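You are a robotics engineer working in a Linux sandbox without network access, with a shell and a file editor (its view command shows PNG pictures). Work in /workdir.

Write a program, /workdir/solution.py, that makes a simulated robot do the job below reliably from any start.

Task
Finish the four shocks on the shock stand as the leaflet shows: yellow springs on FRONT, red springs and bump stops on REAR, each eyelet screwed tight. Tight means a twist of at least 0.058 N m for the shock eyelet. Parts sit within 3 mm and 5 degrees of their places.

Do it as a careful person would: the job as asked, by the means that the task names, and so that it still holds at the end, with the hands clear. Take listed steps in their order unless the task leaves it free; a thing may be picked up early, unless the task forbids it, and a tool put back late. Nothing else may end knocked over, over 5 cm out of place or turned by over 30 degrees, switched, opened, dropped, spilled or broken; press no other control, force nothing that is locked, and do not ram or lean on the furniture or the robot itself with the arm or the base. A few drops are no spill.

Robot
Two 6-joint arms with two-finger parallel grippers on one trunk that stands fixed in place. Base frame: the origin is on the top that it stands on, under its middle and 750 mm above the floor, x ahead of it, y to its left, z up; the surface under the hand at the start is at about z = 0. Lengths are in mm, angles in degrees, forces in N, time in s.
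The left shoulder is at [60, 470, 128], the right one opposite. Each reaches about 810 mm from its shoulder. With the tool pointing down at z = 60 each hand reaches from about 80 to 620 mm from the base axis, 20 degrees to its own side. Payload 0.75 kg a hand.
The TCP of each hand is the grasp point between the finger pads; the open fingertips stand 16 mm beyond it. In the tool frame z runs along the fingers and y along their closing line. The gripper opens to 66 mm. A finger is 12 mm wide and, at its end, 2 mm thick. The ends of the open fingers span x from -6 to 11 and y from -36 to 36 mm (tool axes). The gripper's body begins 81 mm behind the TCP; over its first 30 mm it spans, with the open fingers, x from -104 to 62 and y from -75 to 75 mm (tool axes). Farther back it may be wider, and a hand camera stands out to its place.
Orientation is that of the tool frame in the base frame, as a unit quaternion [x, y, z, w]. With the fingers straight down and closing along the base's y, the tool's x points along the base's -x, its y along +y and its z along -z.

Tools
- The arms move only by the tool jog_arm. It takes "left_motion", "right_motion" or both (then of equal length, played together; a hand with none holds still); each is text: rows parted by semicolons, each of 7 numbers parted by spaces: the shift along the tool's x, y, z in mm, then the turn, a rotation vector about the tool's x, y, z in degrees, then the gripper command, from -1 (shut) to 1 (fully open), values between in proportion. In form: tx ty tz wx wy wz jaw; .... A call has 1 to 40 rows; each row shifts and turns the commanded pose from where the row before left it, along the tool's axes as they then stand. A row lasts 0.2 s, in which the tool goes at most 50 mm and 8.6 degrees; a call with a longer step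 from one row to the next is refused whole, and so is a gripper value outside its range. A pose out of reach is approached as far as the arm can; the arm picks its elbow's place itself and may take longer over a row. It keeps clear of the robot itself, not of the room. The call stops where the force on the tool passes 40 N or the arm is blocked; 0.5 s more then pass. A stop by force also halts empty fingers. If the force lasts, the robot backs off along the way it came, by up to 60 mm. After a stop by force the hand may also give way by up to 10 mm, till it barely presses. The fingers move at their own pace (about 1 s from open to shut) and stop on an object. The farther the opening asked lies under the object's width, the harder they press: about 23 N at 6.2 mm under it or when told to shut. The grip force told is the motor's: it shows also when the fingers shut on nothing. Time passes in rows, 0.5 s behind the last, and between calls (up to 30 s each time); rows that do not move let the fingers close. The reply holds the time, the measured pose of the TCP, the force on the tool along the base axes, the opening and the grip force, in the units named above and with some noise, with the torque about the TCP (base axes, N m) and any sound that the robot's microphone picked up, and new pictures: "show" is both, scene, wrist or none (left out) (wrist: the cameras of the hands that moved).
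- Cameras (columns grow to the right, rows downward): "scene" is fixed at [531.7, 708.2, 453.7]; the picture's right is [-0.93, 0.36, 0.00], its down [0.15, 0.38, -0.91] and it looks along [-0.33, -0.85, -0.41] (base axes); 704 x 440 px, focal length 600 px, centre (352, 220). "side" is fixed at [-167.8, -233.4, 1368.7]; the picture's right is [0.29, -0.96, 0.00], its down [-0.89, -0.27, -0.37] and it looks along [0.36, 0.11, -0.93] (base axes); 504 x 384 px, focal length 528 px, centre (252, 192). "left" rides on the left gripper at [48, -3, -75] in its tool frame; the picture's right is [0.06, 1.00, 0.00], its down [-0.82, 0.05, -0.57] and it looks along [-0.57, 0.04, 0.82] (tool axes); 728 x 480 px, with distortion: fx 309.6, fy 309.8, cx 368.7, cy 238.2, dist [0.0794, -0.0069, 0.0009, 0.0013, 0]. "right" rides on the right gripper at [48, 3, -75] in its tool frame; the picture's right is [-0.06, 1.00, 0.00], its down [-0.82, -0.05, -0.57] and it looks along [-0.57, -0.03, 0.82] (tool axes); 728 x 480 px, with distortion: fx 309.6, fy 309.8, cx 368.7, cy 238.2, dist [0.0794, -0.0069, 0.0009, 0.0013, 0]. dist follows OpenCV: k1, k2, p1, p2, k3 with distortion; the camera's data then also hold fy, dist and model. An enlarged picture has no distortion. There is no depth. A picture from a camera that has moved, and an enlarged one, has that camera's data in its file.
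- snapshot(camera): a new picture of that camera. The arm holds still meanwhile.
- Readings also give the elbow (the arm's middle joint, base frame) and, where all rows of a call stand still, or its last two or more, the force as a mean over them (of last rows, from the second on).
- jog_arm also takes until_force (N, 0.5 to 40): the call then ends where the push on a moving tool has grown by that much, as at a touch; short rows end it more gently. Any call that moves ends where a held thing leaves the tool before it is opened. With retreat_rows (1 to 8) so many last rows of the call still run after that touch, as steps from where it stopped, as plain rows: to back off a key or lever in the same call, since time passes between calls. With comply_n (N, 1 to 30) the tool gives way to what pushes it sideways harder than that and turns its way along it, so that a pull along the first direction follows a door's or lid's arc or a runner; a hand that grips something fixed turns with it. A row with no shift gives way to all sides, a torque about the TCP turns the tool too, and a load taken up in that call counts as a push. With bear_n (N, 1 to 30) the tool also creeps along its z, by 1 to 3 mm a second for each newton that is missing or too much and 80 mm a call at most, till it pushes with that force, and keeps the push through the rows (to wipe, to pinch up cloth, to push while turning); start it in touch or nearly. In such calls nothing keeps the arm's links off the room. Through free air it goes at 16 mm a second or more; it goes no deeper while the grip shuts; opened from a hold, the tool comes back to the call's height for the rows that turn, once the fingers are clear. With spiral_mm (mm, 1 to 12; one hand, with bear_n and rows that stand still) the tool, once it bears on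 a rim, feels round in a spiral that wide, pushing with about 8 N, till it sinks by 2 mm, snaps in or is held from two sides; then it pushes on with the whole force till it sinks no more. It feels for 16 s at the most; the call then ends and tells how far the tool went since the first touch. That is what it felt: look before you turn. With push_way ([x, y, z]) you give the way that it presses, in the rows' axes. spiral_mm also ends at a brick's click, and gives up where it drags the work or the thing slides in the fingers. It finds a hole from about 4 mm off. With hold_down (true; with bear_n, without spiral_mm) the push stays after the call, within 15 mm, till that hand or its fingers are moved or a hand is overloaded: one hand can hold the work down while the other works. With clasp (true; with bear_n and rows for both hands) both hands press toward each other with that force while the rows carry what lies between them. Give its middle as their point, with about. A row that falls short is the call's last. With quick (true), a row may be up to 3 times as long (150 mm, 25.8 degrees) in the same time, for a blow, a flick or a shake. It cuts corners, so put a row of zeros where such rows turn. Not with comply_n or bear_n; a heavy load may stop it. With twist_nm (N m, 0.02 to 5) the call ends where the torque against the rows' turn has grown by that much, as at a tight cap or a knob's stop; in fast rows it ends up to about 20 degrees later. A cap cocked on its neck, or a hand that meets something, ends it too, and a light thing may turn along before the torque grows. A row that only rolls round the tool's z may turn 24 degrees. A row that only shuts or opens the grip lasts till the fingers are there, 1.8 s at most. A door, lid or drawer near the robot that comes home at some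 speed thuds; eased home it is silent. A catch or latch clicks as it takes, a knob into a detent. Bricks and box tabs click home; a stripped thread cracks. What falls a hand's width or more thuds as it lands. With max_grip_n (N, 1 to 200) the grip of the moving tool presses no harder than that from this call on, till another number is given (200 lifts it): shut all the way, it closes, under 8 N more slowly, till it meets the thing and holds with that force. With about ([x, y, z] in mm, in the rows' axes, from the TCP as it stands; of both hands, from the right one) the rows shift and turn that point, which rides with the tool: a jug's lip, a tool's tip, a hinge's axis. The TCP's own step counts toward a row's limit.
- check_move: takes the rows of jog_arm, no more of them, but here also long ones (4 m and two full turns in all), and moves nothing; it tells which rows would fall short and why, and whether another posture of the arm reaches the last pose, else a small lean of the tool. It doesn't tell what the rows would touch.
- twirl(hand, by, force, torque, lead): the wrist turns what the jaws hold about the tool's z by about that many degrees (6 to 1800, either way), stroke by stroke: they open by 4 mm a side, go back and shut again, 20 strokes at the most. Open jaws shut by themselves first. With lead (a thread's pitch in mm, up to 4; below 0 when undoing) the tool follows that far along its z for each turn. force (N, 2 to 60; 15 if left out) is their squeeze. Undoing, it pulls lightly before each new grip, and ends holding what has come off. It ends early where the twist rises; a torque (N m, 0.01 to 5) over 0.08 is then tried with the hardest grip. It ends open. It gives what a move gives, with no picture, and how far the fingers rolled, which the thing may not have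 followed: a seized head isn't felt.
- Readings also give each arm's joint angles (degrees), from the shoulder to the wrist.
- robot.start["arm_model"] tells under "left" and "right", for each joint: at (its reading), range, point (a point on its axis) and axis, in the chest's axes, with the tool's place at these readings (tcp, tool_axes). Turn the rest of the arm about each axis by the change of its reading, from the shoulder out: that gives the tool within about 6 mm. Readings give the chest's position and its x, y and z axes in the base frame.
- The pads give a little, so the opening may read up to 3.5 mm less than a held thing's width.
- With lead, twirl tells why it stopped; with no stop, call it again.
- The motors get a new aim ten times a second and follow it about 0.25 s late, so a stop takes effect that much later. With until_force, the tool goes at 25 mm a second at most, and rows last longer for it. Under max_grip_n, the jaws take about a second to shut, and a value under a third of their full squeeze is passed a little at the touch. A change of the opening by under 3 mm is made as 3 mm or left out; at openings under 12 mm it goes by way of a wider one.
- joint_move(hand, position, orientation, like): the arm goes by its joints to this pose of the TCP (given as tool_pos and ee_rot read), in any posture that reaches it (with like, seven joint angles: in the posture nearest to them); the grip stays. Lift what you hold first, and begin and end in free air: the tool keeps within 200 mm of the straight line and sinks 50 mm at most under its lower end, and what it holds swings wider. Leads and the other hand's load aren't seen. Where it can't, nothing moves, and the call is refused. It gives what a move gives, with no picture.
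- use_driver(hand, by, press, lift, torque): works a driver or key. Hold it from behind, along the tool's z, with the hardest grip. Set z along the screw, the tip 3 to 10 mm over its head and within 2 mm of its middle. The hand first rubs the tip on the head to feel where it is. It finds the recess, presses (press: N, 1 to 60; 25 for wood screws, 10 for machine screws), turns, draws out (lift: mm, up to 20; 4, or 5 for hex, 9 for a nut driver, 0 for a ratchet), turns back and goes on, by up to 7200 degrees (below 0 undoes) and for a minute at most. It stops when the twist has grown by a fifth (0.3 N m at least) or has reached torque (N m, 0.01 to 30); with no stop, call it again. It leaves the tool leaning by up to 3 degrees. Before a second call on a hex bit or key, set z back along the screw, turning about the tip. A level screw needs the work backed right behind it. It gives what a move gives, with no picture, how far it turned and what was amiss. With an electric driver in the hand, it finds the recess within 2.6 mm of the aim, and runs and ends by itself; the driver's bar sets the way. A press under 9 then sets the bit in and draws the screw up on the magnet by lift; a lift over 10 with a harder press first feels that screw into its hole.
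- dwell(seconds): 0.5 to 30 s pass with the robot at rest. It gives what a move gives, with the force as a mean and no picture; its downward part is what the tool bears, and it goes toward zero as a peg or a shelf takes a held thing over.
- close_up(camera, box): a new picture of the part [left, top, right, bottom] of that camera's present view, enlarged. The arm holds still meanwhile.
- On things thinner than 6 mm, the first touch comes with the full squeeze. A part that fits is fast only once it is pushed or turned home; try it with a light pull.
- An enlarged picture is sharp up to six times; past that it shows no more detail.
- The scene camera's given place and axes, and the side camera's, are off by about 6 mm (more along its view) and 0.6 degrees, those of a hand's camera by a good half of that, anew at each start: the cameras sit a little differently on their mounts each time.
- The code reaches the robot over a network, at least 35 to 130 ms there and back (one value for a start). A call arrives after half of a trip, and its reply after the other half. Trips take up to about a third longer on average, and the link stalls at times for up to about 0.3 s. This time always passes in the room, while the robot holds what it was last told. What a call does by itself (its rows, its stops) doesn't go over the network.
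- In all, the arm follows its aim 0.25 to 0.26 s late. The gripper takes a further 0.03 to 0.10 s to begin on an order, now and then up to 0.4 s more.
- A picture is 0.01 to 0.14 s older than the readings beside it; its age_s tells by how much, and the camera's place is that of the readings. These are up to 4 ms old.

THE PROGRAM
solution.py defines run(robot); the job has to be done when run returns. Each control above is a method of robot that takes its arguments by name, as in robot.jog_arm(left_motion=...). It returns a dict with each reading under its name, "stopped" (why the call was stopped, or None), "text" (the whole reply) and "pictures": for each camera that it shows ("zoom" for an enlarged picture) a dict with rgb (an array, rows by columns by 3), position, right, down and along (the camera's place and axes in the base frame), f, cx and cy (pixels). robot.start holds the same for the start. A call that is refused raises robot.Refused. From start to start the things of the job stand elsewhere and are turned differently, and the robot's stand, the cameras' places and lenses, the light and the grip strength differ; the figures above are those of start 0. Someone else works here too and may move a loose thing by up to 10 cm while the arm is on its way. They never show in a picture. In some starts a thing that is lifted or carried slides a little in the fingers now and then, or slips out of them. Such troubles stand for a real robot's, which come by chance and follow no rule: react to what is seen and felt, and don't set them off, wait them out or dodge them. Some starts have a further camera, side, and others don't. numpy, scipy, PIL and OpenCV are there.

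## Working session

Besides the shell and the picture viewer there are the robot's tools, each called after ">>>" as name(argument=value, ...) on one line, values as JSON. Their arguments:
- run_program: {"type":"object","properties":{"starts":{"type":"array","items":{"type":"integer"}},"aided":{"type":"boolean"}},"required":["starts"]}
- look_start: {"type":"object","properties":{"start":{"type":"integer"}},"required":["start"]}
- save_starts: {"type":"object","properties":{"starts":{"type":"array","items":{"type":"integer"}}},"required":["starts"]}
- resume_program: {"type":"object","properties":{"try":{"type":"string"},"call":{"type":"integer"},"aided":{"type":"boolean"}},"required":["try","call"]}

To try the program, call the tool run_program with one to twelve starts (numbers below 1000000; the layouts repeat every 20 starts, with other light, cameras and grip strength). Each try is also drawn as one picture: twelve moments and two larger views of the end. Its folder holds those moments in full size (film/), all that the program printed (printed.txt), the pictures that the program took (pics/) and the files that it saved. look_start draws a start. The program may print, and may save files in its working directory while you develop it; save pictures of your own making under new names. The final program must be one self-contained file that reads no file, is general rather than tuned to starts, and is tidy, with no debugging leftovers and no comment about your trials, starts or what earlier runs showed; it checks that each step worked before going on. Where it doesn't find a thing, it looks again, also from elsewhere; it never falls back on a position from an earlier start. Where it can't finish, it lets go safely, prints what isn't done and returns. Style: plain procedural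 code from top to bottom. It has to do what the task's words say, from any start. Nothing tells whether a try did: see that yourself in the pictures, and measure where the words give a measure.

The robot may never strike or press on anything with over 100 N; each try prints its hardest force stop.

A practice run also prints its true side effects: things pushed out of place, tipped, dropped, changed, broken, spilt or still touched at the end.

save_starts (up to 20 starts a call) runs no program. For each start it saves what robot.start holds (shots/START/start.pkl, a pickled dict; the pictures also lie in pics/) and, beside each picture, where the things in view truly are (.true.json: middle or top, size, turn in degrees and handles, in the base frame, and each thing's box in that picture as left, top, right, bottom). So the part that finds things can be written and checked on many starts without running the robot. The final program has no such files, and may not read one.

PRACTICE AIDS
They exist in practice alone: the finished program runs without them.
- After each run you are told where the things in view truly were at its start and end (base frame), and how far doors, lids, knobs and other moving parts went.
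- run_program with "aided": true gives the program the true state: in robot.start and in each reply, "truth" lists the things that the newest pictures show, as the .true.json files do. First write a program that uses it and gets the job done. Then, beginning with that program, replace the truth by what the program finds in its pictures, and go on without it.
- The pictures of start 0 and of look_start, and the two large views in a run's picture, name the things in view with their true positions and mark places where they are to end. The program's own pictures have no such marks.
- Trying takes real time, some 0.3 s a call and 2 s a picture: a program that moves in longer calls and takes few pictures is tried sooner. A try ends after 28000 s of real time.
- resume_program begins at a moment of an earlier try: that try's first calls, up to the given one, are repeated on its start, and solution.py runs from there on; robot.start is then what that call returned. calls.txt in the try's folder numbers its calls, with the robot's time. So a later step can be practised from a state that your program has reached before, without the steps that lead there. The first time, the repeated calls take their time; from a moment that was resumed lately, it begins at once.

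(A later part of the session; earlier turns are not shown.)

```bash
cd /workdir; cat src/p7_work.py src/p3_room.py
```

```text
# ---------------------------------------------------------------- handling the parts

SWINGS = np.array([8, 16, 8, 0, -8, -16, -8, 0]) * DEG
RUBBER_GRIP = 8


def holds_something(hand):
    return ARM[hand]["opening"] == 0 and ARM[hand]["gap"] > 2.5


def let_go(hand):
    """Opens the fingers a little and draws them straight up off the part."""
    arm = ARM[hand]
    set_opening(hand, min(arm["held"]["width"] + PLAY, FULL_GAP))
    arm["held"] = None
    slide(hand, lifted(true_tool(hand), 15), PAD, False)


def add_loose_part(kind, frame):
    WORLD["parts"].append({"kind": kind, "pose": frame, "strength": np.inf, "seen": True, "failed grips": []})
    return WORLD["parts"][-1]


def pick(hand, part, grip):
    """Takes a last look at a part, grips it, and lifts it off its peg or whatever it rests on."""
    arm, shape, centre = ARM[hand], SHAPES[part["kind"]], part["pose"][:3, 3]
    width = hold_on(part)[0]
    rise = part_points(part)[:, 2].max() + 4 - apply(grip, hand_points(width))[:, 2].min()
    arm["opening"] = width + PLAY
    travel(hand, lifted(grip, rise + 12), rest=3)
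    view = enlarge(look(hand), centre, 45 + 0.7 * shape["height"])
    frame, score, share = fit_shape(shape, part["pose"], [view], [0.7, 0.7, 0.3, 1, 1, 2],
                                    screens=[(stand_shape(), WORLD["stand frame"])])
    note("last look", frame[:3, 3] - centre, score, share)  #D
    keep("last", dict(part), [view], frame)  #D
    if share < 0.15:
        raise Trouble("the %s is no longer where it was" % part["kind"])
    grip = shift((frame[:3, 3] - centre) * [1, 1, 0]) @ grip
    part["pose"] = shift((frame[:3, 3] - centre) * [1, 1, 0]) @ part["pose"]
    hover(hand, lifted(grip, rise), PAD, 1.2, 3)
    free = arm["force"][2]
    offset = slide(hand, grip, PAD, False)
    for _ in range(2):
        if abs(offset[2]) > 1.3 and arm["force"][2] < free + 10:
            offset = nudge(hand, grip, PAD, False)
    part["failed grips"].append(grip)
    if offset[2] > 3:
        raise Trouble("the fingers did not get down round the %s" % part["kind"])
    set_opening(hand, 0.0, max_grip_n=RUBBER_GRIP if part["kind"] == "bump stop" else 200)
    note("shut", offset_from(hand, grip, PAD), arm["gap"])  #D
    if not holds_something(hand):
        raise Trouble("the fingers closed without the %s" % part["kind"])
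    arm["held"] = as_held(part, true_tool(hand))
    forget(part)
    if stands(part) and part["kind"] not in ("collar", "cup") and part["strength"] < np.inf:
        WORLD["lumps"].append([*centre[:2], 0.85 * shape["radius"], min(PEG_TOP, MAT_Z + 0.8 * shape["height"])])
    tops = [tip_level(shock) for shock in WORLD["shocks"] if np.linalg.norm(shock["foot"][:2] - centre[:2]) < 10]
    height = max([30 if "spring" in part["kind"] else 14] + [top + 8 + shape["height"] / 2 - centre[2] for top in tops])
    slide(hand, lifted(grip, height), PAD, False)


def check_held(hand, views):
    """Measures how the part really sits between the fingers. Returns by how much it had turned, or None if unseen."""
    if not holds_something(hand):
        raise Trouble("the %s has slipped out of the fingers" % ARM[hand]["held"]["kind"])
    held, tool = ARM[hand]["held"], tool_in(views[0])
    shape, expected, axes = SHAPES[held["kind"]], tool @ held["pose"], tool[:3, :3]
    screens = [(stand_shape(), WORLD["stand frame"])]
    near = fit_shape(shape, expected, views, [0.8, 0.8, 0.5, 1, 2.5, 3], axes, screens)
    frames = [tool @ turn_about(PAD - 5 * Z, Y * turn * DEG) @ held["pose"] for turn in range(-48, 49, 6)]
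    far = search(shape, frames, views, [axes[:, 0] * 8, axes[:, 2] * 12], [3, 0.8, 3, 1.5, 10, 10], axes, screens)
    frame, score, share = far if far[1] > near[1] + 0.15 * abs(near[1]) + 3 else near
    note("held", (inverse(tool) @ frame)[:3, 3] - held["pose"][:3, 3], rotvec(axes.T @ frame[:3, :3] @ expected[:3, :3].T @ axes) / DEG, near[1:], far[1:])  #D
    keep("held", dict(held), views, frame)  #D
    if share < 0.13:
        return None
    held["pose"] = inverse(tool) @ frame
    return np.arccos(min(frame[:3, 2] @ expected[:3, 2], 1))


def set_down(hand, taker):
    """Puts the held part on the mat, to be taken anew by the same hand or another."""
    held = ARM[hand]["held"]
    for _ in range(3):
        cost, spot, yaw, tilt = plan_setting_down(hand, held, free_spots((hand, taker)))
        if spot is None:
            raise Trouble("there is no place to put the %s down" % held["kind"])
        note("set down", spot, yaw / DEG, tilt / DEG, pitch_of(placing(held, yaw, tilt, spot)) / DEG, cost)  #D
        travel(hand, placing(held, yaw, tilt, spot + Z * 25), rest=3)
        views = look_twice(hand, apply(true_tool(hand), held["pose"][:3, 3]), 45 + SHAPES[held["kind"]]["height"])
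        if (check_held(hand, views) or 0) < 3 * DEG:
            break
    goal, tip = resting(held, yaw, tilt, spot)[0], underside(held)
    hover(hand, lifted(goal, 9), tip, 3.0, 2)
    height = sink(hand, goal, tip)[2]
    for _ in range(3):
        if height > 0.7:
            height = sink(hand, lifted(goal, -1), tip)[2] - 1
    add_loose_part(held["kind"], true_tool(hand) @ held["pose"])
    let_go(hand)


def thread(hand, shock, yaw, release):
    """Takes the held part down a shock to a level. Returns False, with the part lifted off again, if it jams."""
    def at(level):
        return on_shock(hand, held, shock, yaw, level)

    held = ARM[hand]["held"]
    kind, tip, entry, above = held["kind"], underside(held), entry_level(held["kind"], shock), tip_level(shock) + 4
    on_body = entry < tip_level(shock)
    if not hover(hand, at(above), tip, 1.5 if on_body else 0.8):
        return False
    for attempt in range(4 * on_body):
        if attempt:
            slide(hand, at(entry + 18), tip, False)
        if np.hypot(*slide(hand, at(entry + 4), tip)[:2]) < 1.2:
            break
    depth, wanted = 0.0, min(entry - release, 9)
    for swing in (1, 1, 1, 1, 1) if kind == "collar" else (0, 0, 1, 1) if on_body else (0, 0, 0.4, 0.4):
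        aim = min(max(depth, 0) + 8, wanted + 4)
        depth = aim - sink(hand, at(entry - aim), tip, swing * SWINGS if swing else np.zeros(4))[2]
        if kind == "eyelet" and depth > 1.5:
            check_held(hand, look_twice(hand, np.r_[shock["foot"][:2], entry], 90))
            depth = entry - apply(true_tool(hand), underside(held))[2]
            note("depth", depth)  #D
        if depth > wanted - 1.8:
            if release < entry - depth - 2:
                slide(hand, at(release), tip, False)
            return True
    note("blocked")  #D
    slide(hand, at(above + 6), tip, False)
    return False


def mount(hand, shock):
    """Puts the held part on a shock. Returns False, still holding it, if that cannot be done with this grip."""
    held = ARM[hand]["held"]
    kind, above = held["kind"], tip_level(shock) + 4
    for _ in range(5):
        cost, yaw, release = plan_mounting(hand, held, shock)
        if yaw is None:
            return False
        note("mount", kind, shock["along"], yaw / DEG, release - seat_level(kind, shock), cost, angles_for(hand, on_shock(hand, held, shock, yaw, above))[2] / DEG)  #D
        travel(hand, on_shock(hand, held, shock, yaw, above + 12), rest=3)
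        views = look_twice(hand, np.r_[shock["foot"][:2], above + SHAPES[kind]["height"] / 2 - 12], 110)
        turned_by = check_held(hand, views)
        if turned_by is None:
            return False
        if not fit_stand(views, 5, [(SHAPES[kind], true_tool(hand) @ held["pose"])]):
            find_stand(take_overview())
        elif turned_by < 4 * DEG and thread(hand, shock, yaw, release):
            let_go(hand)
            return True
    return False


def pose_on_shock(kind, shock, views, levels, tilts):
    """The best fit of a part that is on a shock with its underside near one of some levels."""
    shape = SHAPES[kind]
    spins = range(0, 180, 15) if kind == "eyelet" else range(0, 360, 45) if "spring" in kind else [0]
    frames = [pose(rot(tilt) @ rot(Z * spin * DEG), [*shock["foot"][:2], level + shape["height"] / 2])
              for level in levels for tilt in tilts for spin in spins]
    spread = [0.4, 0.4, 3, 2, 2, 20] if len(tilts) == 1 else [1.5, 1.5, 3, 8, 8, 20]
    frame, score, share = search(shape, frames, views, [Z * 6], spread, screens=[(stand_shape(), WORLD["stand frame"])])
    note("on shock", kind, frame[:3, 3] - [*shock["foot"][:2], seat_level(kind, shock) + shape["height"] / 2], rotvec(frame[:3, :3]) / DEG, score, share)  #D
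    keep("seat", {"kind": kind}, views, frame)  #D
    return frame, score, share


def is_seated(kind, shock, frame):
    height = frame[2, 3] - SHAPES[kind]["height"] / 2 - seat_level(kind, shock)
    return tilt_of(frame) < 6 * DEG and height < (5.5 if kind == "eyelet" or "spring" in kind else 1.8)


def inspect(hand, kind, shock):
    """The pose of the part just put on a shock, or None. Looks from more sides unless it is plainly in its place."""
    views, seat, entry = [], seat_level(kind, shock), entry_level(kind, shock)
    middle = np.r_[shock["foot"][:2], (seat + entry + SHAPES[kind]["height"]) / 2]
    for _ in range(3):
        views.append(look_at(hand, middle, 120, 42 * DEG, views, [shock]))
        frame, score, share = pose_on_shock(kind, shock, views, [seat + 2], [np.zeros(3)])
        if share > 0.9 * LEAST_SHARE[kind] and is_seated(kind, shock, frame):
            return frame
    tilts = [np.zeros(3)] + [rot(Z * turn * DEG)[0] * 13 * DEG for turn in range(0, 360, 60) if "spring" not in kind]
    cocked = pose_on_shock(kind, shock, views, np.arange(entry - 3, seat - 3, -11), tilts)
    frame, score, share = max((frame, score, share), cocked, key=lambda fit: fit[1])
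    return frame if share > 0.65 * LEAST_SHARE[kind] else None


def bring_part(kind, shock):
    """One round of taking a part and bringing it onto a shock, or onto the mat on its way there."""
    part = find_part(kind)
    hand, grip = choose_grip(part, shock)
    pick(hand, part, grip)
    if not mount(hand, shock):
        set_down(hand, hand_beside(shock))
        return
    frame = inspect(hand, kind, shock)
    if frame is None:
        WORLD["lost"].append((kind, shock["foot"]))
        raise Trouble("the %s has not stayed on the shock" % kind)
    if not is_seated(kind, shock, frame):
        add_loose_part(kind, frame)["stuck on"] = shock
        raise Trouble("the %s has got stuck on its way down" % kind)
    shock["parts"][kind] = seat_level(kind, shock) + ENGAGED * (kind == "eyelet")
    shock.update(ring=heading(frame), turned=0.0)


def recover():
    """After a mishap, puts down what is still held, and opens fingers that have lost their part."""
    for hand in HANDS:
        arm = ARM[hand]
        if arm["held"] is not None and holds_something(hand):
            set_down(hand, hand)
        elif arm["opening"] == 0:
            if arm["held"] is not None:
                WORLD["lost"].append((arm["held"]["kind"], true_tool(hand)[:3, 3]))
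            arm["held"] = None
            set_opening(hand, 30.0)
# ---------------------------------------------------------------- obstacles and ways round them

PAD = np.array([2.5, 0.0, 16.0])
TRAVEL_HEIGHT = 108.0


def hand_points(opening):
    """Points on the skin of the fingers and of the gripper's body, in the tool's frame."""
    points = []
    for back in (0, 3, 6, 9, 12, 16, 20, 24, 28, 33, 38, 44, 50, 57, 64, 71, 78, 86):
        for across in (-1, 0, 1):
            for out in (0, 2 + 0.21 * back):
                points += [[PAD[0] + across * (5.3 + 0.26 * back), side * (opening / 2 + out), PAD[2] - back]
                           for side in (-1, 1)]
    for left, right, half, low, high in ((-38, 28, 75, -78, -125), (28, 62, 10, -75, -97), (-112, -40, 32, -90, -142)):
        xs, ys = (np.linspace(a, b, int((b - a) / 8) + 2) for a, b in ((left, right), (-half, half)))
        points += [[x, y, low] for x in xs for y in ys]
        points += [[x, y, z] for x in (left, right) for y in ys[::3] for z in ((low + high) / 2, high)]
    points += [[40 * np.cos(angle), 40 * np.sin(angle), z] for angle in np.arange(8) * np.pi / 4 for z in (-160, -215)]
    return np.array(points)


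def part_points(part):
    """Points round a part, in the frame in which its pose is given."""
    shape = SHAPES[part["kind"]]
    angles = np.arange(12) * np.pi / 6
    ring = np.c_[np.cos(angles), np.sin(angles), np.zeros(12)] * shape["radius"]
    levels = np.linspace(-0.5, 0.5, int(shape["height"] / 15) + 2) * shape["height"]
    return apply(part["pose"], np.vstack([ring + Z * level for level in levels]))


def carried_points(hand):
    arm = ARM[hand]
    if arm["held"] is None:
        return hand_points(arm["opening"])
    return np.vstack([hand_points(arm["gap"]), part_points(arm["held"])])


def obstacles(leave_out=()):
    """Upright cylinders (x, y, radius, top) round the loose things and the shocks."""
    rows = [[0.0, 0.0, 50.0, 900.0]] + [[*ARM[hand]["shoulder"][:2], 110.0, 170.0] for hand in HANDS]
    rows += WORLD["lumps"]
    for part in WORLD["parts"]:
        if not any(part is other for other in leave_out):
            points = part_points(part)
            radius = np.linalg.norm(points[:, :2] - part["pose"][:2, 3], axis=1).max()
            rows.append([*part["pose"][:2, 3], radius, points[:, 2].max()])
    for shock in WORLD["shocks"]:
        if not any(shock is other for other in leave_out):
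            rows += [[*shock["foot"][:2], radius, top] for radius, top in shock_outline(shock)]
    return np.array(rows)


def beyond_box(points, box):
    """How far points lie outside a box (lower and upper corner) as seen from above; negative inside."""
    outside = np.maximum(box[0] - points[..., :2], points[..., :2] - box[1])
    return np.linalg.norm(np.maximum(outside, 0), axis=-1) + np.minimum(outside.max(-1), 0)


def apart(beside, above):
    return np.hypot(np.maximum(beside, 0), np.maximum(above, 0)) + np.minimum(np.maximum(beside, above), 0)


def clearance(points, cylinders):
    """The distance from each point to the nearest thing that stands on the table or the board."""
    low, high = points[:, :2].min(0), points[:, :2].max(0)
    near = cylinders[beyond_box(cylinders, (low, high)) < cylinders[:, 2] + 30]
    result = np.full(len(points), 30.0)
    if len(near):
        beside = np.linalg.norm(points[:, None, :2] - near[:, :2], axis=2) - near[:, 2]
        result = np.minimum(result, apart(beside, points[:, 2:] - near[:, 3]).min(1))
    return np.minimum(result, apart(beyond_box(points, WORLD["stand"]), points[:, 2] - STAND_Z))


def headroom(points):
    """The distance from each point to the table or the board."""
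    return np.minimum(points[:, 2], apart(beyond_box(points, WORLD["board"]), points[:, 2] - MAT_Z))


def outreach(points):
    """How deep points go into the space of the leaflet, which leans back, or of what stands beside the board."""
    foot, right, left = WORLD["leaflet"]
    x, y, z = points.T
    ahead = np.minimum(x - foot + 10 - 0.55 * z, np.minimum(y - right, left - y) + 20)
    aside = np.maximum(y - WORLD["board"][1][1], WORLD["board"][0][1] - y) - 70
    return max(0.0, 2 * ahead.max(), np.minimum(aside, 125 - z).max())


def column(hand, tool, height):
    """The joint angles along the vertical from a pose up to a height above it."""
    return [angles_for(hand, leaned(hand, lifted(tool, rise)) if rise else tool)
            for rise in np.linspace(0, height, int(height / 12) + 2)]


def plan_travel(hand, goal):
    """Legs straight up, across by the joints, and straight down, which keep clear of everything."""
    start, points, cylinders = true_tool(hand), carried_points(hand), obstacles()
    lowest = [apply(tool, points)[:, 2].min() for tool in (start, goal)]
    best = None
    for level in TRAVEL_HEIGHT + np.array([8, 40, 60, 75, 90, 110, 135]):
        up, down = (column(hand, tool, max(level - low, 0)) for tool, low in zip((start, goal), lowest))
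        across = np.linspace(up[-1], down[-1], int(np.abs(up[-1] - down[-1]) @ [14, 14, 10, 6, 6, 3]) + 2)
        clouds = [apply(tool_at(hand, angles), points) for angles in across]
        room = min(min(clearance(cloud, cylinders).min(), cloud[:, 2].min() - TRAVEL_HEIGHT + 20) for cloud in clouds)
        room -= max(outreach(cloud) for cloud in clouds) / 5
        if best is None or room > best[0] + 1:
            best = room, [leg for leg in (up, across, down[::-1]) if np.ptp(leg, axis=0).max() > 1e-4]
        if room >= 15:
            break
    if best[0] < 2:
        raise Trouble("the %s hand has no free way" % hand)
    return best[1]


def travel(hand, goal, rest=1):
    if not ARM[hand]["in step"]:
        tool = true_tool(hand)
        lowest = apply(tool, carried_points(hand))[:, 2].min()
        if lowest < TRAVEL_HEIGHT + 70:
            follow(hand, [column(hand, tool, TRAVEL_HEIGHT + 70 - lowest)])
        get_in_step(hand)
    if WORLD["working"] not in (None, hand):
        park(WORLD["working"])
    WORLD["working"], ARM[hand]["outlook"] = hand, None
    follow(hand, plan_travel(hand, goal), rest=rest)


def park(hand):
    """Takes a hand out of the way, to where its camera looks along the board."""
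    travel(hand, pose(downward(-SIDE[hand] * 98 * DEG, -18 * DEG), [415, SIDE[hand] * 345, 255]))
    ARM[hand]["opening"] = FULL_GAP if ARM[hand]["held"] is None else 0.0
    play(hand, [], 4)
    WORLD["working"] = None


def sight_pose(hand, point, yaw, pitch, distance):
    """The pose of the tool from which its camera has a point ahead, above the fingers."""
    camera = pose(downward(yaw, pitch), [0, 0, 0]) @ camera_mount(hand)
    return pose(downward(yaw, pitch), point - apply(camera, unit(np.array([0, -0.12, 1])) * distance))


def look_at(hand, point, size, slant, earlier=(), leave_out=()):
    """An enlarged picture of a place, slanted so far from above and from another side than the earlier views."""
    now, points = joints(hand, ARM[hand]["read"]), carried_points(hand)
    cylinders, screens = obstacles(), obstacles(leave_out)
    choices = []
    for yaw in np.arange(18) * 20 * DEG:
        for pitch in 28 * DEG - slant + np.array([0, -10, 10]) * DEG:
            for distance in (190, 230, 270, 310, 360):
                tool = sight_pose(hand, point, yaw, pitch, distance)
                if reach_margin(hand, tool) < 3 * DEG:
                    continue
                cloud = apply(tool, points)
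                if cloud[:, 2].min() < TRAVEL_HEIGHT + 10 or clearance(cloud, cylinders).min() < 20:
                    continue
                way = unit((tool @ camera_mount(hand))[:3, 3] - point)
                sight = clearance(point + np.outer(np.arange(20, 160, 7), way), screens).min()
                turns = [np.arccos(min(way @ unit(view["camera"][:3, 3] - point), 1)) for view in earlier]
                cost = (np.abs(angles_for(hand, tool) - now) @ [1, 1, 1, 0.5, 0.5, 0.5] + distance / 150
                        + 3 * abs(np.arccos(way[2]) - slant) + outreach(cloud) / 10 + 0.3 * max(0, 14 - sight)
                        + 8 * sum(max(0, 45 * DEG - turn) for turn in turns))
                choices.append((cost, tool))
                break
    if not choices:
        raise Trouble("the %s hand cannot look at that place" % hand)
    travel(hand, min(choices, key=lambda choice: choice[0])[1], rest=3)
    return enlarge(look(hand), point, size)
```

```bash
cd /workdir; cat src/p5_survey.py; cat dev/hooks.py dev/r3.py dev/lg.sh
```

```text
# ---------------------------------------------------------------- finding things

# Where each camera looks to get an overview: x, y to the hand's own side, yaw and pitch in degrees, distance.
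OVERVIEW = ((280, 40, 0, 15, 290), (400, 40, -180, 30, 290), (400, 160, -180, 30, 290), (280, 280, -90, 0, 340),
            (440, 280, -90, 30, 290), (480, 280, 60, 30, 340), (360, 280, 120, 30, 290), (320, 320, 30, 30, 290),
            (280, 240, 0, 0, 340))
SHOCK_PLACES = (-84.0, -28.0, 28.0, 84.0)
LABEL_POINTS = np.array([[-24.0, along, 0.0] for along in (-102, -88, -26, -12, 12, 26, 88, 102)])
LEAST_SHARE = {"collar": 0.33, "bump stop": 0.26, "short spring": 0.2, "long spring": 0.19, "cup": 0.31, "eyelet": 0.24}
PEG_TOP = MAT_Z + 28
CELL = 1.5
CELLS = np.stack(np.meshgrid(np.arange(90, 660, CELL), np.arange(-570, 570, CELL), indexing="ij"), -1)


def mosaic(views, heights):
    """The table from above at the given heights, as the logarithm of its colour over that of the mat."""
    points = np.dstack([CELLS, np.broadcast_to(heights, CELLS.shape[:2])]).astype(np.float32)
    mat, layers = np.vstack([view["mat"][::5] for view in views]), []
    for view in views:
        image = np.log(view["rgb"].astype(np.float32) + 12)
        pixels, way = project(view, points), view["camera"][:3, 3] - points
        seen = in_picture(view, pixels) & (unit(way)[..., 2] > 0.55)
        seen[seen] = ~behind_fingers(view, points[seen])
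        reference = project(view, mat)[in_picture(view, project(view, mat)) & ~behind_fingers(view, mat)]
        if len(reference):
            layers.append(np.where(seen[..., None], sample(image - np.median(sample(image, reference), 0), pixels), np.nan))
    layers = np.sort(layers, 0)
    count = np.isfinite(layers[..., :1]).sum(0, keepdims=True)
    middle = np.take_along_axis(layers, (count - 1) // 2, 0) + np.take_along_axis(layers, count // 2, 0)
    return np.nan_to_num(middle[0] / 2, nan=-1.0).astype(np.float32)


def smooth(image, width):
    return cv2.GaussianBlur(image.astype(np.float32), (0, 0), width / CELL)


def largest_blob(mask, least_size):
    labels = cv2.connectedComponents(cv2.morphologyEx(np.uint8(mask), cv2.MORPH_OPEN, np.ones(least_size)))[1]
    return labels == 1 + np.bincount(labels.ravel(), minlength=2)[1:].argmax()


def find_board(views):
    """The corners of the board, a little outside its light blue mat."""
    image = mosaic(views, MAT_Z)
    blue = (np.abs(image[..., 0] - image[..., 2]) < 0.14) & (image.mean(2) > -0.5)
    mat = largest_blob(blue, (5, 5))
    if mat.sum() * CELL ** 2 < 5e4:
        raise Trouble("the board is not to be seen")
    rows, columns = (np.nonzero(counts > 0.4 * counts.max())[0] for counts in (mat.sum(1), mat.sum(0)))
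    return CELLS[rows[0], columns[0]] - 2.2, CELLS[rows[-1], columns[-1]] + 2.2


def oddity(image):
    """How a mosaic differs from its surroundings, taken along the nearest edge of the board."""
    usual = [np.median([np.roll(image, cells, axis) for cells in range(-32, 33, 4)], 0) for axis in (0, 1)]
    outside = np.maximum(WORLD["board"][0] - CELLS, CELLS - WORLD["board"][1])
    return image - np.where(outside[..., :1] < outside[..., 1:], *usual)


def likeness(low, high):
    """For each kind of part, a map of how much the mosaics at two heights look like it."""
    def near(values, middle, width):
        return np.exp(-0.5 * ((values - middle) / width) ** 2)

    def tint(image):
        return image[..., 0] - image[..., 1], image[..., 1] - image[..., 2]

    def warm(image, odd, hue, width, floor):
        red, yellow = tint(smooth(image, 1.5))
        strength = np.clip(np.minimum(red + yellow - floor, 2 * sum(tint(odd))), 0, 0.6)
        return strength * near(np.arctan2(yellow, red), hue * DEG, width * DEG)

    def white(image, odd):
        red, yellow = tint(smooth(image, 1.5))
        colour = near(red, 0.11, 0.06) * near(yellow, 0.05, 0.06) * (image.mean(2) > -0.1)
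        return np.clip(odd.mean(2), 0, 0.3) * colour * np.where(off_board < 20, 1, 0.3)

    def without_lines(values):
        steps = [np.round(20 * np.array([np.cos(turn), np.sin(turn)])).astype(int) for turn in np.arange(24) * np.pi / 24]
        lines = [np.minimum(np.roll(values, step, (0, 1)), np.roll(values, -step, (0, 1))) for step in steps]
        return np.maximum(values - 1.3 * np.max(lines, 0), 0)

    odd_low, odd_high, off_board = oddity(low), oddity(high), beyond_box(CELLS, WORLD["board"])
    red, yellow = tint(smooth(low, 1.5))
    dark = np.clip(np.abs(odd_low).max(2) * 1.5, 0, 0.5) * near(red, 0.08, 0.06) * near(yellow, 0.02, 0.08)
    return {"bump stop": smooth(np.clip(-red, 0, 0.4), 4) * 3,
            "long spring": smooth(warm(low, odd_low, 10, 14, 0.3) + warm(high, odd_high, 10, 14, 0.2), 6) * 2,
            "short spring": smooth(warm(low, odd_low, 70, 6, 0.3) + warm(high, odd_high, 70, 6, 0.2), 6) * 2,
            "collar": without_lines(smooth(warm(low, odd_low, 52, 12, np.where(off_board < -5, 0.1, 0.45)), 9) * 5),
            "eyelet": without_lines(smooth(np.maximum(white(low, odd_low), white(high, odd_high)), 4) * 6),
            "cup": without_lines(smooth(dark * np.clip(-4 * low.mean(2) - 0.8, 0, 1), 7) * 3)}


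def distance_map(place):
    return np.linalg.norm(CELLS - place[:2], axis=2)


def strongest_spot(values, size):
    """The height and the middle of the strongest spot of a map, which is then wiped off it."""
    top = np.unravel_index(values.argmax(), values.shape)
    strength, distance = values[top], distance_map(CELLS[top])
    weight = np.maximum(values - 0.6 * strength, 0) * (distance < size) + 1e-12
    values[distance < size + 4] = 0
    return strength, np.tensordot(weight, CELLS) / weight.sum()


def place_stand(frame):
    corners = apply(frame, [[x, y, 0] for x in (-36, 36) for y in (-120, 120)])[:, :2]
    WORLD.update({"stand frame": frame, "stand": (corners.min(0), corners.max(0))})
    for shock in WORLD["shocks"]:
        shock["foot"] = apply(frame, Y * shock["along"])


def fit_stand(views, reach, screens=()):
    """Corrects the stand's pose by the edges of its shocks. Returns whether they were there."""
    frames = [WORLD["stand frame"] @ pose(rot(Z * turn), [0, 0, 0])
              for turn in np.linspace(-1, 1, 2 * int(reach / 6) + 3)[1:-1] * reach / 3 * DEG]
    frame, score, share = search(stand_shape(), frames, views, [X * reach, Y * reach], [3, 3, 0.1, 0.1, 0.1, 0.7],
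                                 screens=screens)
    note("stand", frame[:3, 3] - WORLD["stand frame"][:3, 3], rotvec(frame[:3, :3]) / DEG, score, share)  #D
    if share > 0.13:
        place_stand(pose(rot(Z * heading(frame)), [*frame[:2, 3], STAND_Z]))
    return share > 0.13


def labels_pose(views):
    """The stand's rough pose, from the strips of its red REAR label and its yellow FRONT label."""
    image = mosaic(views, STAND_Z)
    red, yellow = image[..., 0] - image[..., 1], image[..., 1] - image[..., 2]
    on_board = beyond_box(CELLS, WORLD["board"]) < 0
    maps = [np.sqrt(np.abs(smooth(np.clip(values, 0, 0.5) * on_board, 3))) for values in (red - yellow, yellow - red / 2)]
    best = (-1.0, None)
    for turn in np.arange(0, 360, 2) * DEG:
        steps = np.round(LABEL_POINTS @ rot(Z * turn)[:2].T / CELL).astype(int)
        score = sum(np.roll(maps[int(point[1] > 0)], -step, (0, 1)) for point, step in zip(LABEL_POINTS, steps))
        if score.max() > best[0]:
            best = (score.max(), pose(rot(Z * turn), [*CELLS.reshape(-1, 2)[score.argmax()], STAND_Z]))
    return best[1]


def find_stand(views):
    """Finds the stand by its labels and looks closely at both of its ends."""
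    WORLD["shocks"] = WORLD["shocks"] or [{"kind": "REAR" if along < 0 else "FRONT", "along": along, "parts": {},
                                           "tight": False} for along in SHOCK_PLACES]
    WORLD["stand found"], close = False, []
    place_stand(labels_pose(views))
    hand = min(HANDS, key=lambda hand: (ARM[hand]["held"] is not None, hand != WORLD["working"]))
    for shock in WORLD["shocks"][1:3]:
        close.append(look_at(hand, shock["foot"] + Z * 50, 190, 35 * DEG, close, WORLD["shocks"]))
    if not fit_stand(close, 15):
        raise Trouble("the shock stand is not to be seen")
    WORLD["stand found"] = True


def find_leaflet(image):
    """Where the white foot of the leaflet begins behind the board, and its right and left ends."""
    white = (image[..., 0] - image[..., 2] < 0.3) & (image.mean(2) > -0.2) & (CELLS[..., 0] > WORLD["board"][1][0] + 8)
    places = CELLS[largest_blob(white, (3, 30))]
    if len(places) > 300:
        foot = np.percentile(places[:, 0], 1)
        WORLD["leaflet"] = (foot, *np.percentile(places[places[:, 0] < foot + 60, 1], [0.5, 99.5]))


def ground_level(places):
    return np.where(beyond_box(places, WORLD["stand"]) < -6, STAND_Z,
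                    np.where(beyond_box(places, WORLD["board"]) < 0, MAT_Z, 0))


def guess_part(kind):
    """Adds the likeliest place left on the maps to the list of loose parts."""
    shape = SHAPES[kind]
    strength, place = strongest_spot(WORLD["maps"][kind], shape["radius"] + shape["height"] / 4 + 7)
    for values in WORLD["maps"].values():
        values[distance_map(place) < shape["radius"] + 14] *= 0.3
    WORLD["parts"].append({"kind": kind, "pose": shift([*place, ground_level(place) + shape["height"] / 2]),
                           "strength": strength, "seen": False, "failed grips": []})


def missing(kind):
    return [shock for shock in WORLD["shocks"] if kind in PARTS_OF[shock["kind"]] and kind not in shock["parts"]]


def take_overview():
    """Pictures of the whole board from both hands, from somewhat other places each time."""
    views, turn = [], (0, 18, -18)[WORLD["surveys"] % 3]
    WORLD["surveys"] += 1
    for hand in HANDS[::-1] if WORLD["working"] == "right" else HANDS:
        for x, y, yaw, pitch, distance in OVERVIEW:
            tool = leaned(hand, sight_pose(hand, np.array([x + turn, y * SIDE[hand], MAT_Z]),
                                           (yaw + turn) * SIDE[hand] * DEG, pitch * DEG, distance))
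            if turn == 0 or reach_margin(hand, tool) > 0:
                travel(hand, tool, rest=3)
                views.append(look(hand))
    return [view if len(view["mat"]) else locate(view) for view in views]


def survey():
    """Finds the board and the stand, the likely places of the loose parts, and what else stands on the mat."""
    views = take_overview()
    dump("views%d.pkl" % WORLD["surveys"], (state(), views))  #D
    if not WORLD["stand found"]:
        WORLD["board"] = find_board(views)
        find_stand(views)
    low, high = (mosaic(views, ground_level(CELLS) + height) for height in (6, 24))
    find_leaflet(low)
    off_board, off_stand = beyond_box(CELLS, WORLD["board"]), beyond_box(CELLS, WORLD["stand"])
    WORLD.update(parts=[], lumps=[], maps=likeness(low, high))
    for kind, values in WORLD["maps"].items():
        astray = np.min([off_board - 45] + [distance_map(place) - 120 for lost, place in WORLD["lost"] if lost == kind], 0)
        values *= (1 + (np.maximum(astray, 0) / 25) ** 2) ** -0.7 * np.where(off_stand > 6, 1, 0.15)
        for place in [shock["foot"] for shock in WORLD["shocks"]] + [at for sought, at in WORLD["searched"] if sought == kind]:
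            values[distance_map(place) < 18] *= 0.3
    for kind in WORLD["maps"]:
        for _ in missing(kind):
            guess_part(kind)
    if WORLD["pegs"] is None:
        WORLD["pegs"] = [part["pose"][:2, 3] for part in WORLD["parts"] if part["kind"] not in ("collar", "cup")]
    beige = np.clip(low[..., 0] - low[..., 2], 0, 0.2) * (low.mean(2) > -0.25)
    beige = smooth(cv2.erode(beige, np.ones((5, 5))), 3) * (off_board < -12) * (off_stand > 15)
    for part in WORLD["parts"]:
        beige[distance_map(part["pose"][:3, 3]) < SHAPES[part["kind"]]["radius"] + 4] = 0
    while beige.max() > 0.085:
        WORLD["lumps"].append([*strongest_spot(beige, 12)[1], 10.0, PEG_TOP])


def examine(part):
    """Looks closely at a part from two sides and fits its pose. Returns whether it is there."""
    kind, place, views = part["kind"], part["pose"][:3, 3], []
    hand = WORLD["working"] if WORLD["working"] and abs(place[1]) < 60 else "left" if place[1] > 0 else "right"
    for slant in (12 * DEG, 35 * DEG):
        views.append(look_at(hand, place, 70 + 0.7 * SHAPES[kind]["height"], slant, views, [part]))
    levels = np.unique(ground_level(place[:2] + [[0, 0], [20, 0], [-20, 0], [0, 20], [0, -20]]))
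    for reach in (8, 20):
        frame, score, share = find_pose(kind, views, place, levels, reach)
        if share > LEAST_SHARE[kind] + 0.1:
            break
    note("examine", kind, place, frame[:3, 3], tilt_of(frame) / DEG, score, share)  #D
    keep("examine", dict(part), views, frame)  #D
    mounted = [shock["foot"] for shock in WORLD["shocks"] if kind in shock["parts"]]
    if share < LEAST_SHARE[kind] or any(np.linalg.norm(foot[:2] - frame[:2, 3]) < 12 for foot in mounted):
        return False
    if kind not in ("cup", "eyelet") and frame[2, 2] < 0:
        frame = frame @ HALF_TURN
    if abs(frame[2, 2]) > np.cos(4 * DEG):
        frame[:3, :3] = align(frame[:3, 2], Z * np.sign(frame[2, 2])) @ frame[:3, :3]
    part.update(pose=frame, seen=True)
    room = SHAPES[kind]["radius"] + 5
    WORLD["lumps"] = [lump for lump in WORLD["lumps"] if np.linalg.norm(lump[:2] - frame[:2, 3]) > room]
    return True


def forget(part):
    WORLD["parts"] = [other for other in WORLD["parts"] if other is not part]


def find_part(kind):
    """The next loose part of a kind, freshly examined. Where it is not there, looks elsewhere and again."""
    guesses_left = 0
    for misses in range(24):
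        parts = [part for part in WORLD["parts"] if part["kind"] == kind]
        if parts:
            part = min(parts, key=lambda part: part["pose"][1, 3] - 1000 * (part["strength"] == np.inf))
            if part.pop("stuck on", None) or examine(part):
                return part
            forget(part)
            WORLD["lost" if part["seen"] else "searched"].append((kind, part["pose"][:3, 3]))
            guesses_left += misses < 3 and part["strength"] < 0.6 and not part["seen"]
        if guesses_left:
            guesses_left -= 1
            guess_part(kind)
        else:
            survey()
            guesses_left = 5
    raise Trouble("a %s is not to be found" % kind)
import pickle as _pk, time as _tm, os, traceback
np.set_printoptions(precision=2, suppress=True, linewidth=200, sign=' ', floatmode='fixed')
def dump(name,obj): _pk.dump(obj,open(name,'wb'))
def state(): return {'ARM':ARM,'WORLD':{k:v for k,v in WORLD.items() if k!='robot'}}
def start_no(): return int(os.getcwd().split('start')[-1].split('_')[0])
def restore(robot,path):
    x=_pk.load(open('/workdir/runs/'+path,'rb')); ARM.update(x[0]['ARM']); WORLD.update(x[0]['WORLD']); WORLD['robot']=robot; return x[1:]
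def brief(r): return ' | '.join(l for l in r['text'].split('\n') if not l.startswith(('left','chest','right','clock')))
_T0=_tm.time(); CALLS=[0,0.0]; KEPT=[0]
def _f(x): return '%.2f'%x if isinstance(x,(float,np.floating)) else '('+' '.join(map(_f,x))+')' if isinstance(x,tuple) else str(x)
def note(*a):
    with open('log.txt','a') as f: f.write('%4d %4.0f %s\n'%(CALLS[0],_tm.time()-_T0,' '.join(map(_f,a))))
def keep(tag,part,views,frame):
    KEPT[0]+=1; os.makedirs('kept',exist_ok=True)
    vs=[{k:(cv2.imencode('.jpg',v[k],[1,96])[1] if k=='rgb' else v[k]) for k in v if k not in('edges','mat')} for v in views]
    dump('kept/%04d_%s.pkl'%(CALLS[0],tag),(part,vs,frame,{h:{k:ARM[h][k] for k in('mount','errors')} for h in HANDS},{k:WORLD.get(k) for k in('shocks','stand frame','board')}))
class Spy:
    def __init__(s,r,n=0): s.r=r; s.Refused=r.Refused; s.start=r.start; s.last=None; CALLS[0]=n
    def __getattr__(s,n):
        def f(**k):
            CALLS[0]+=1; r=getattr(s.r,n)(**k); s.last=r
            if r.get('stopped') or r.get('sound'): note('!!',n,brief(r)[:300])
            return r
        return f
def checkpoint(name): note('== checkpoint',name); dump('%s.pkl'%name,(state(),CALLS[0]))
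def resume(robot,path):
    n,=restore(robot,path); WORLD['robot']=Spy(robot,n)
_survey=survey
def survey():
    if WORLD['surveys']>=7: raise RuntimeError('too many surveys')
    note('SURVEY'); _survey()
_run=run
def run(robot):
    try: _run(Spy(robot))
    except Exception: note(traceback.format_exc()); print(traceback.format_exc(-3))
    note('END')
#!/bin/bash
# usage: lg.sh run [from] [to] : condensed log
awk -v a=${2:-0} -v b=${3:-99999} '($1+0>=a && $1+0<=b) || $1 !~ /^[0-9]+$/' /workdir/runs/$1/log.txt | grep -vE "^ *[0-9]+ +[0-9]+ (hover|nudge|shut|last look|grip)" | sed -E 's/ +/ /g; s/\[ /[/g; s/0\.00/0/g' | cut -c1-${W:-150}
```

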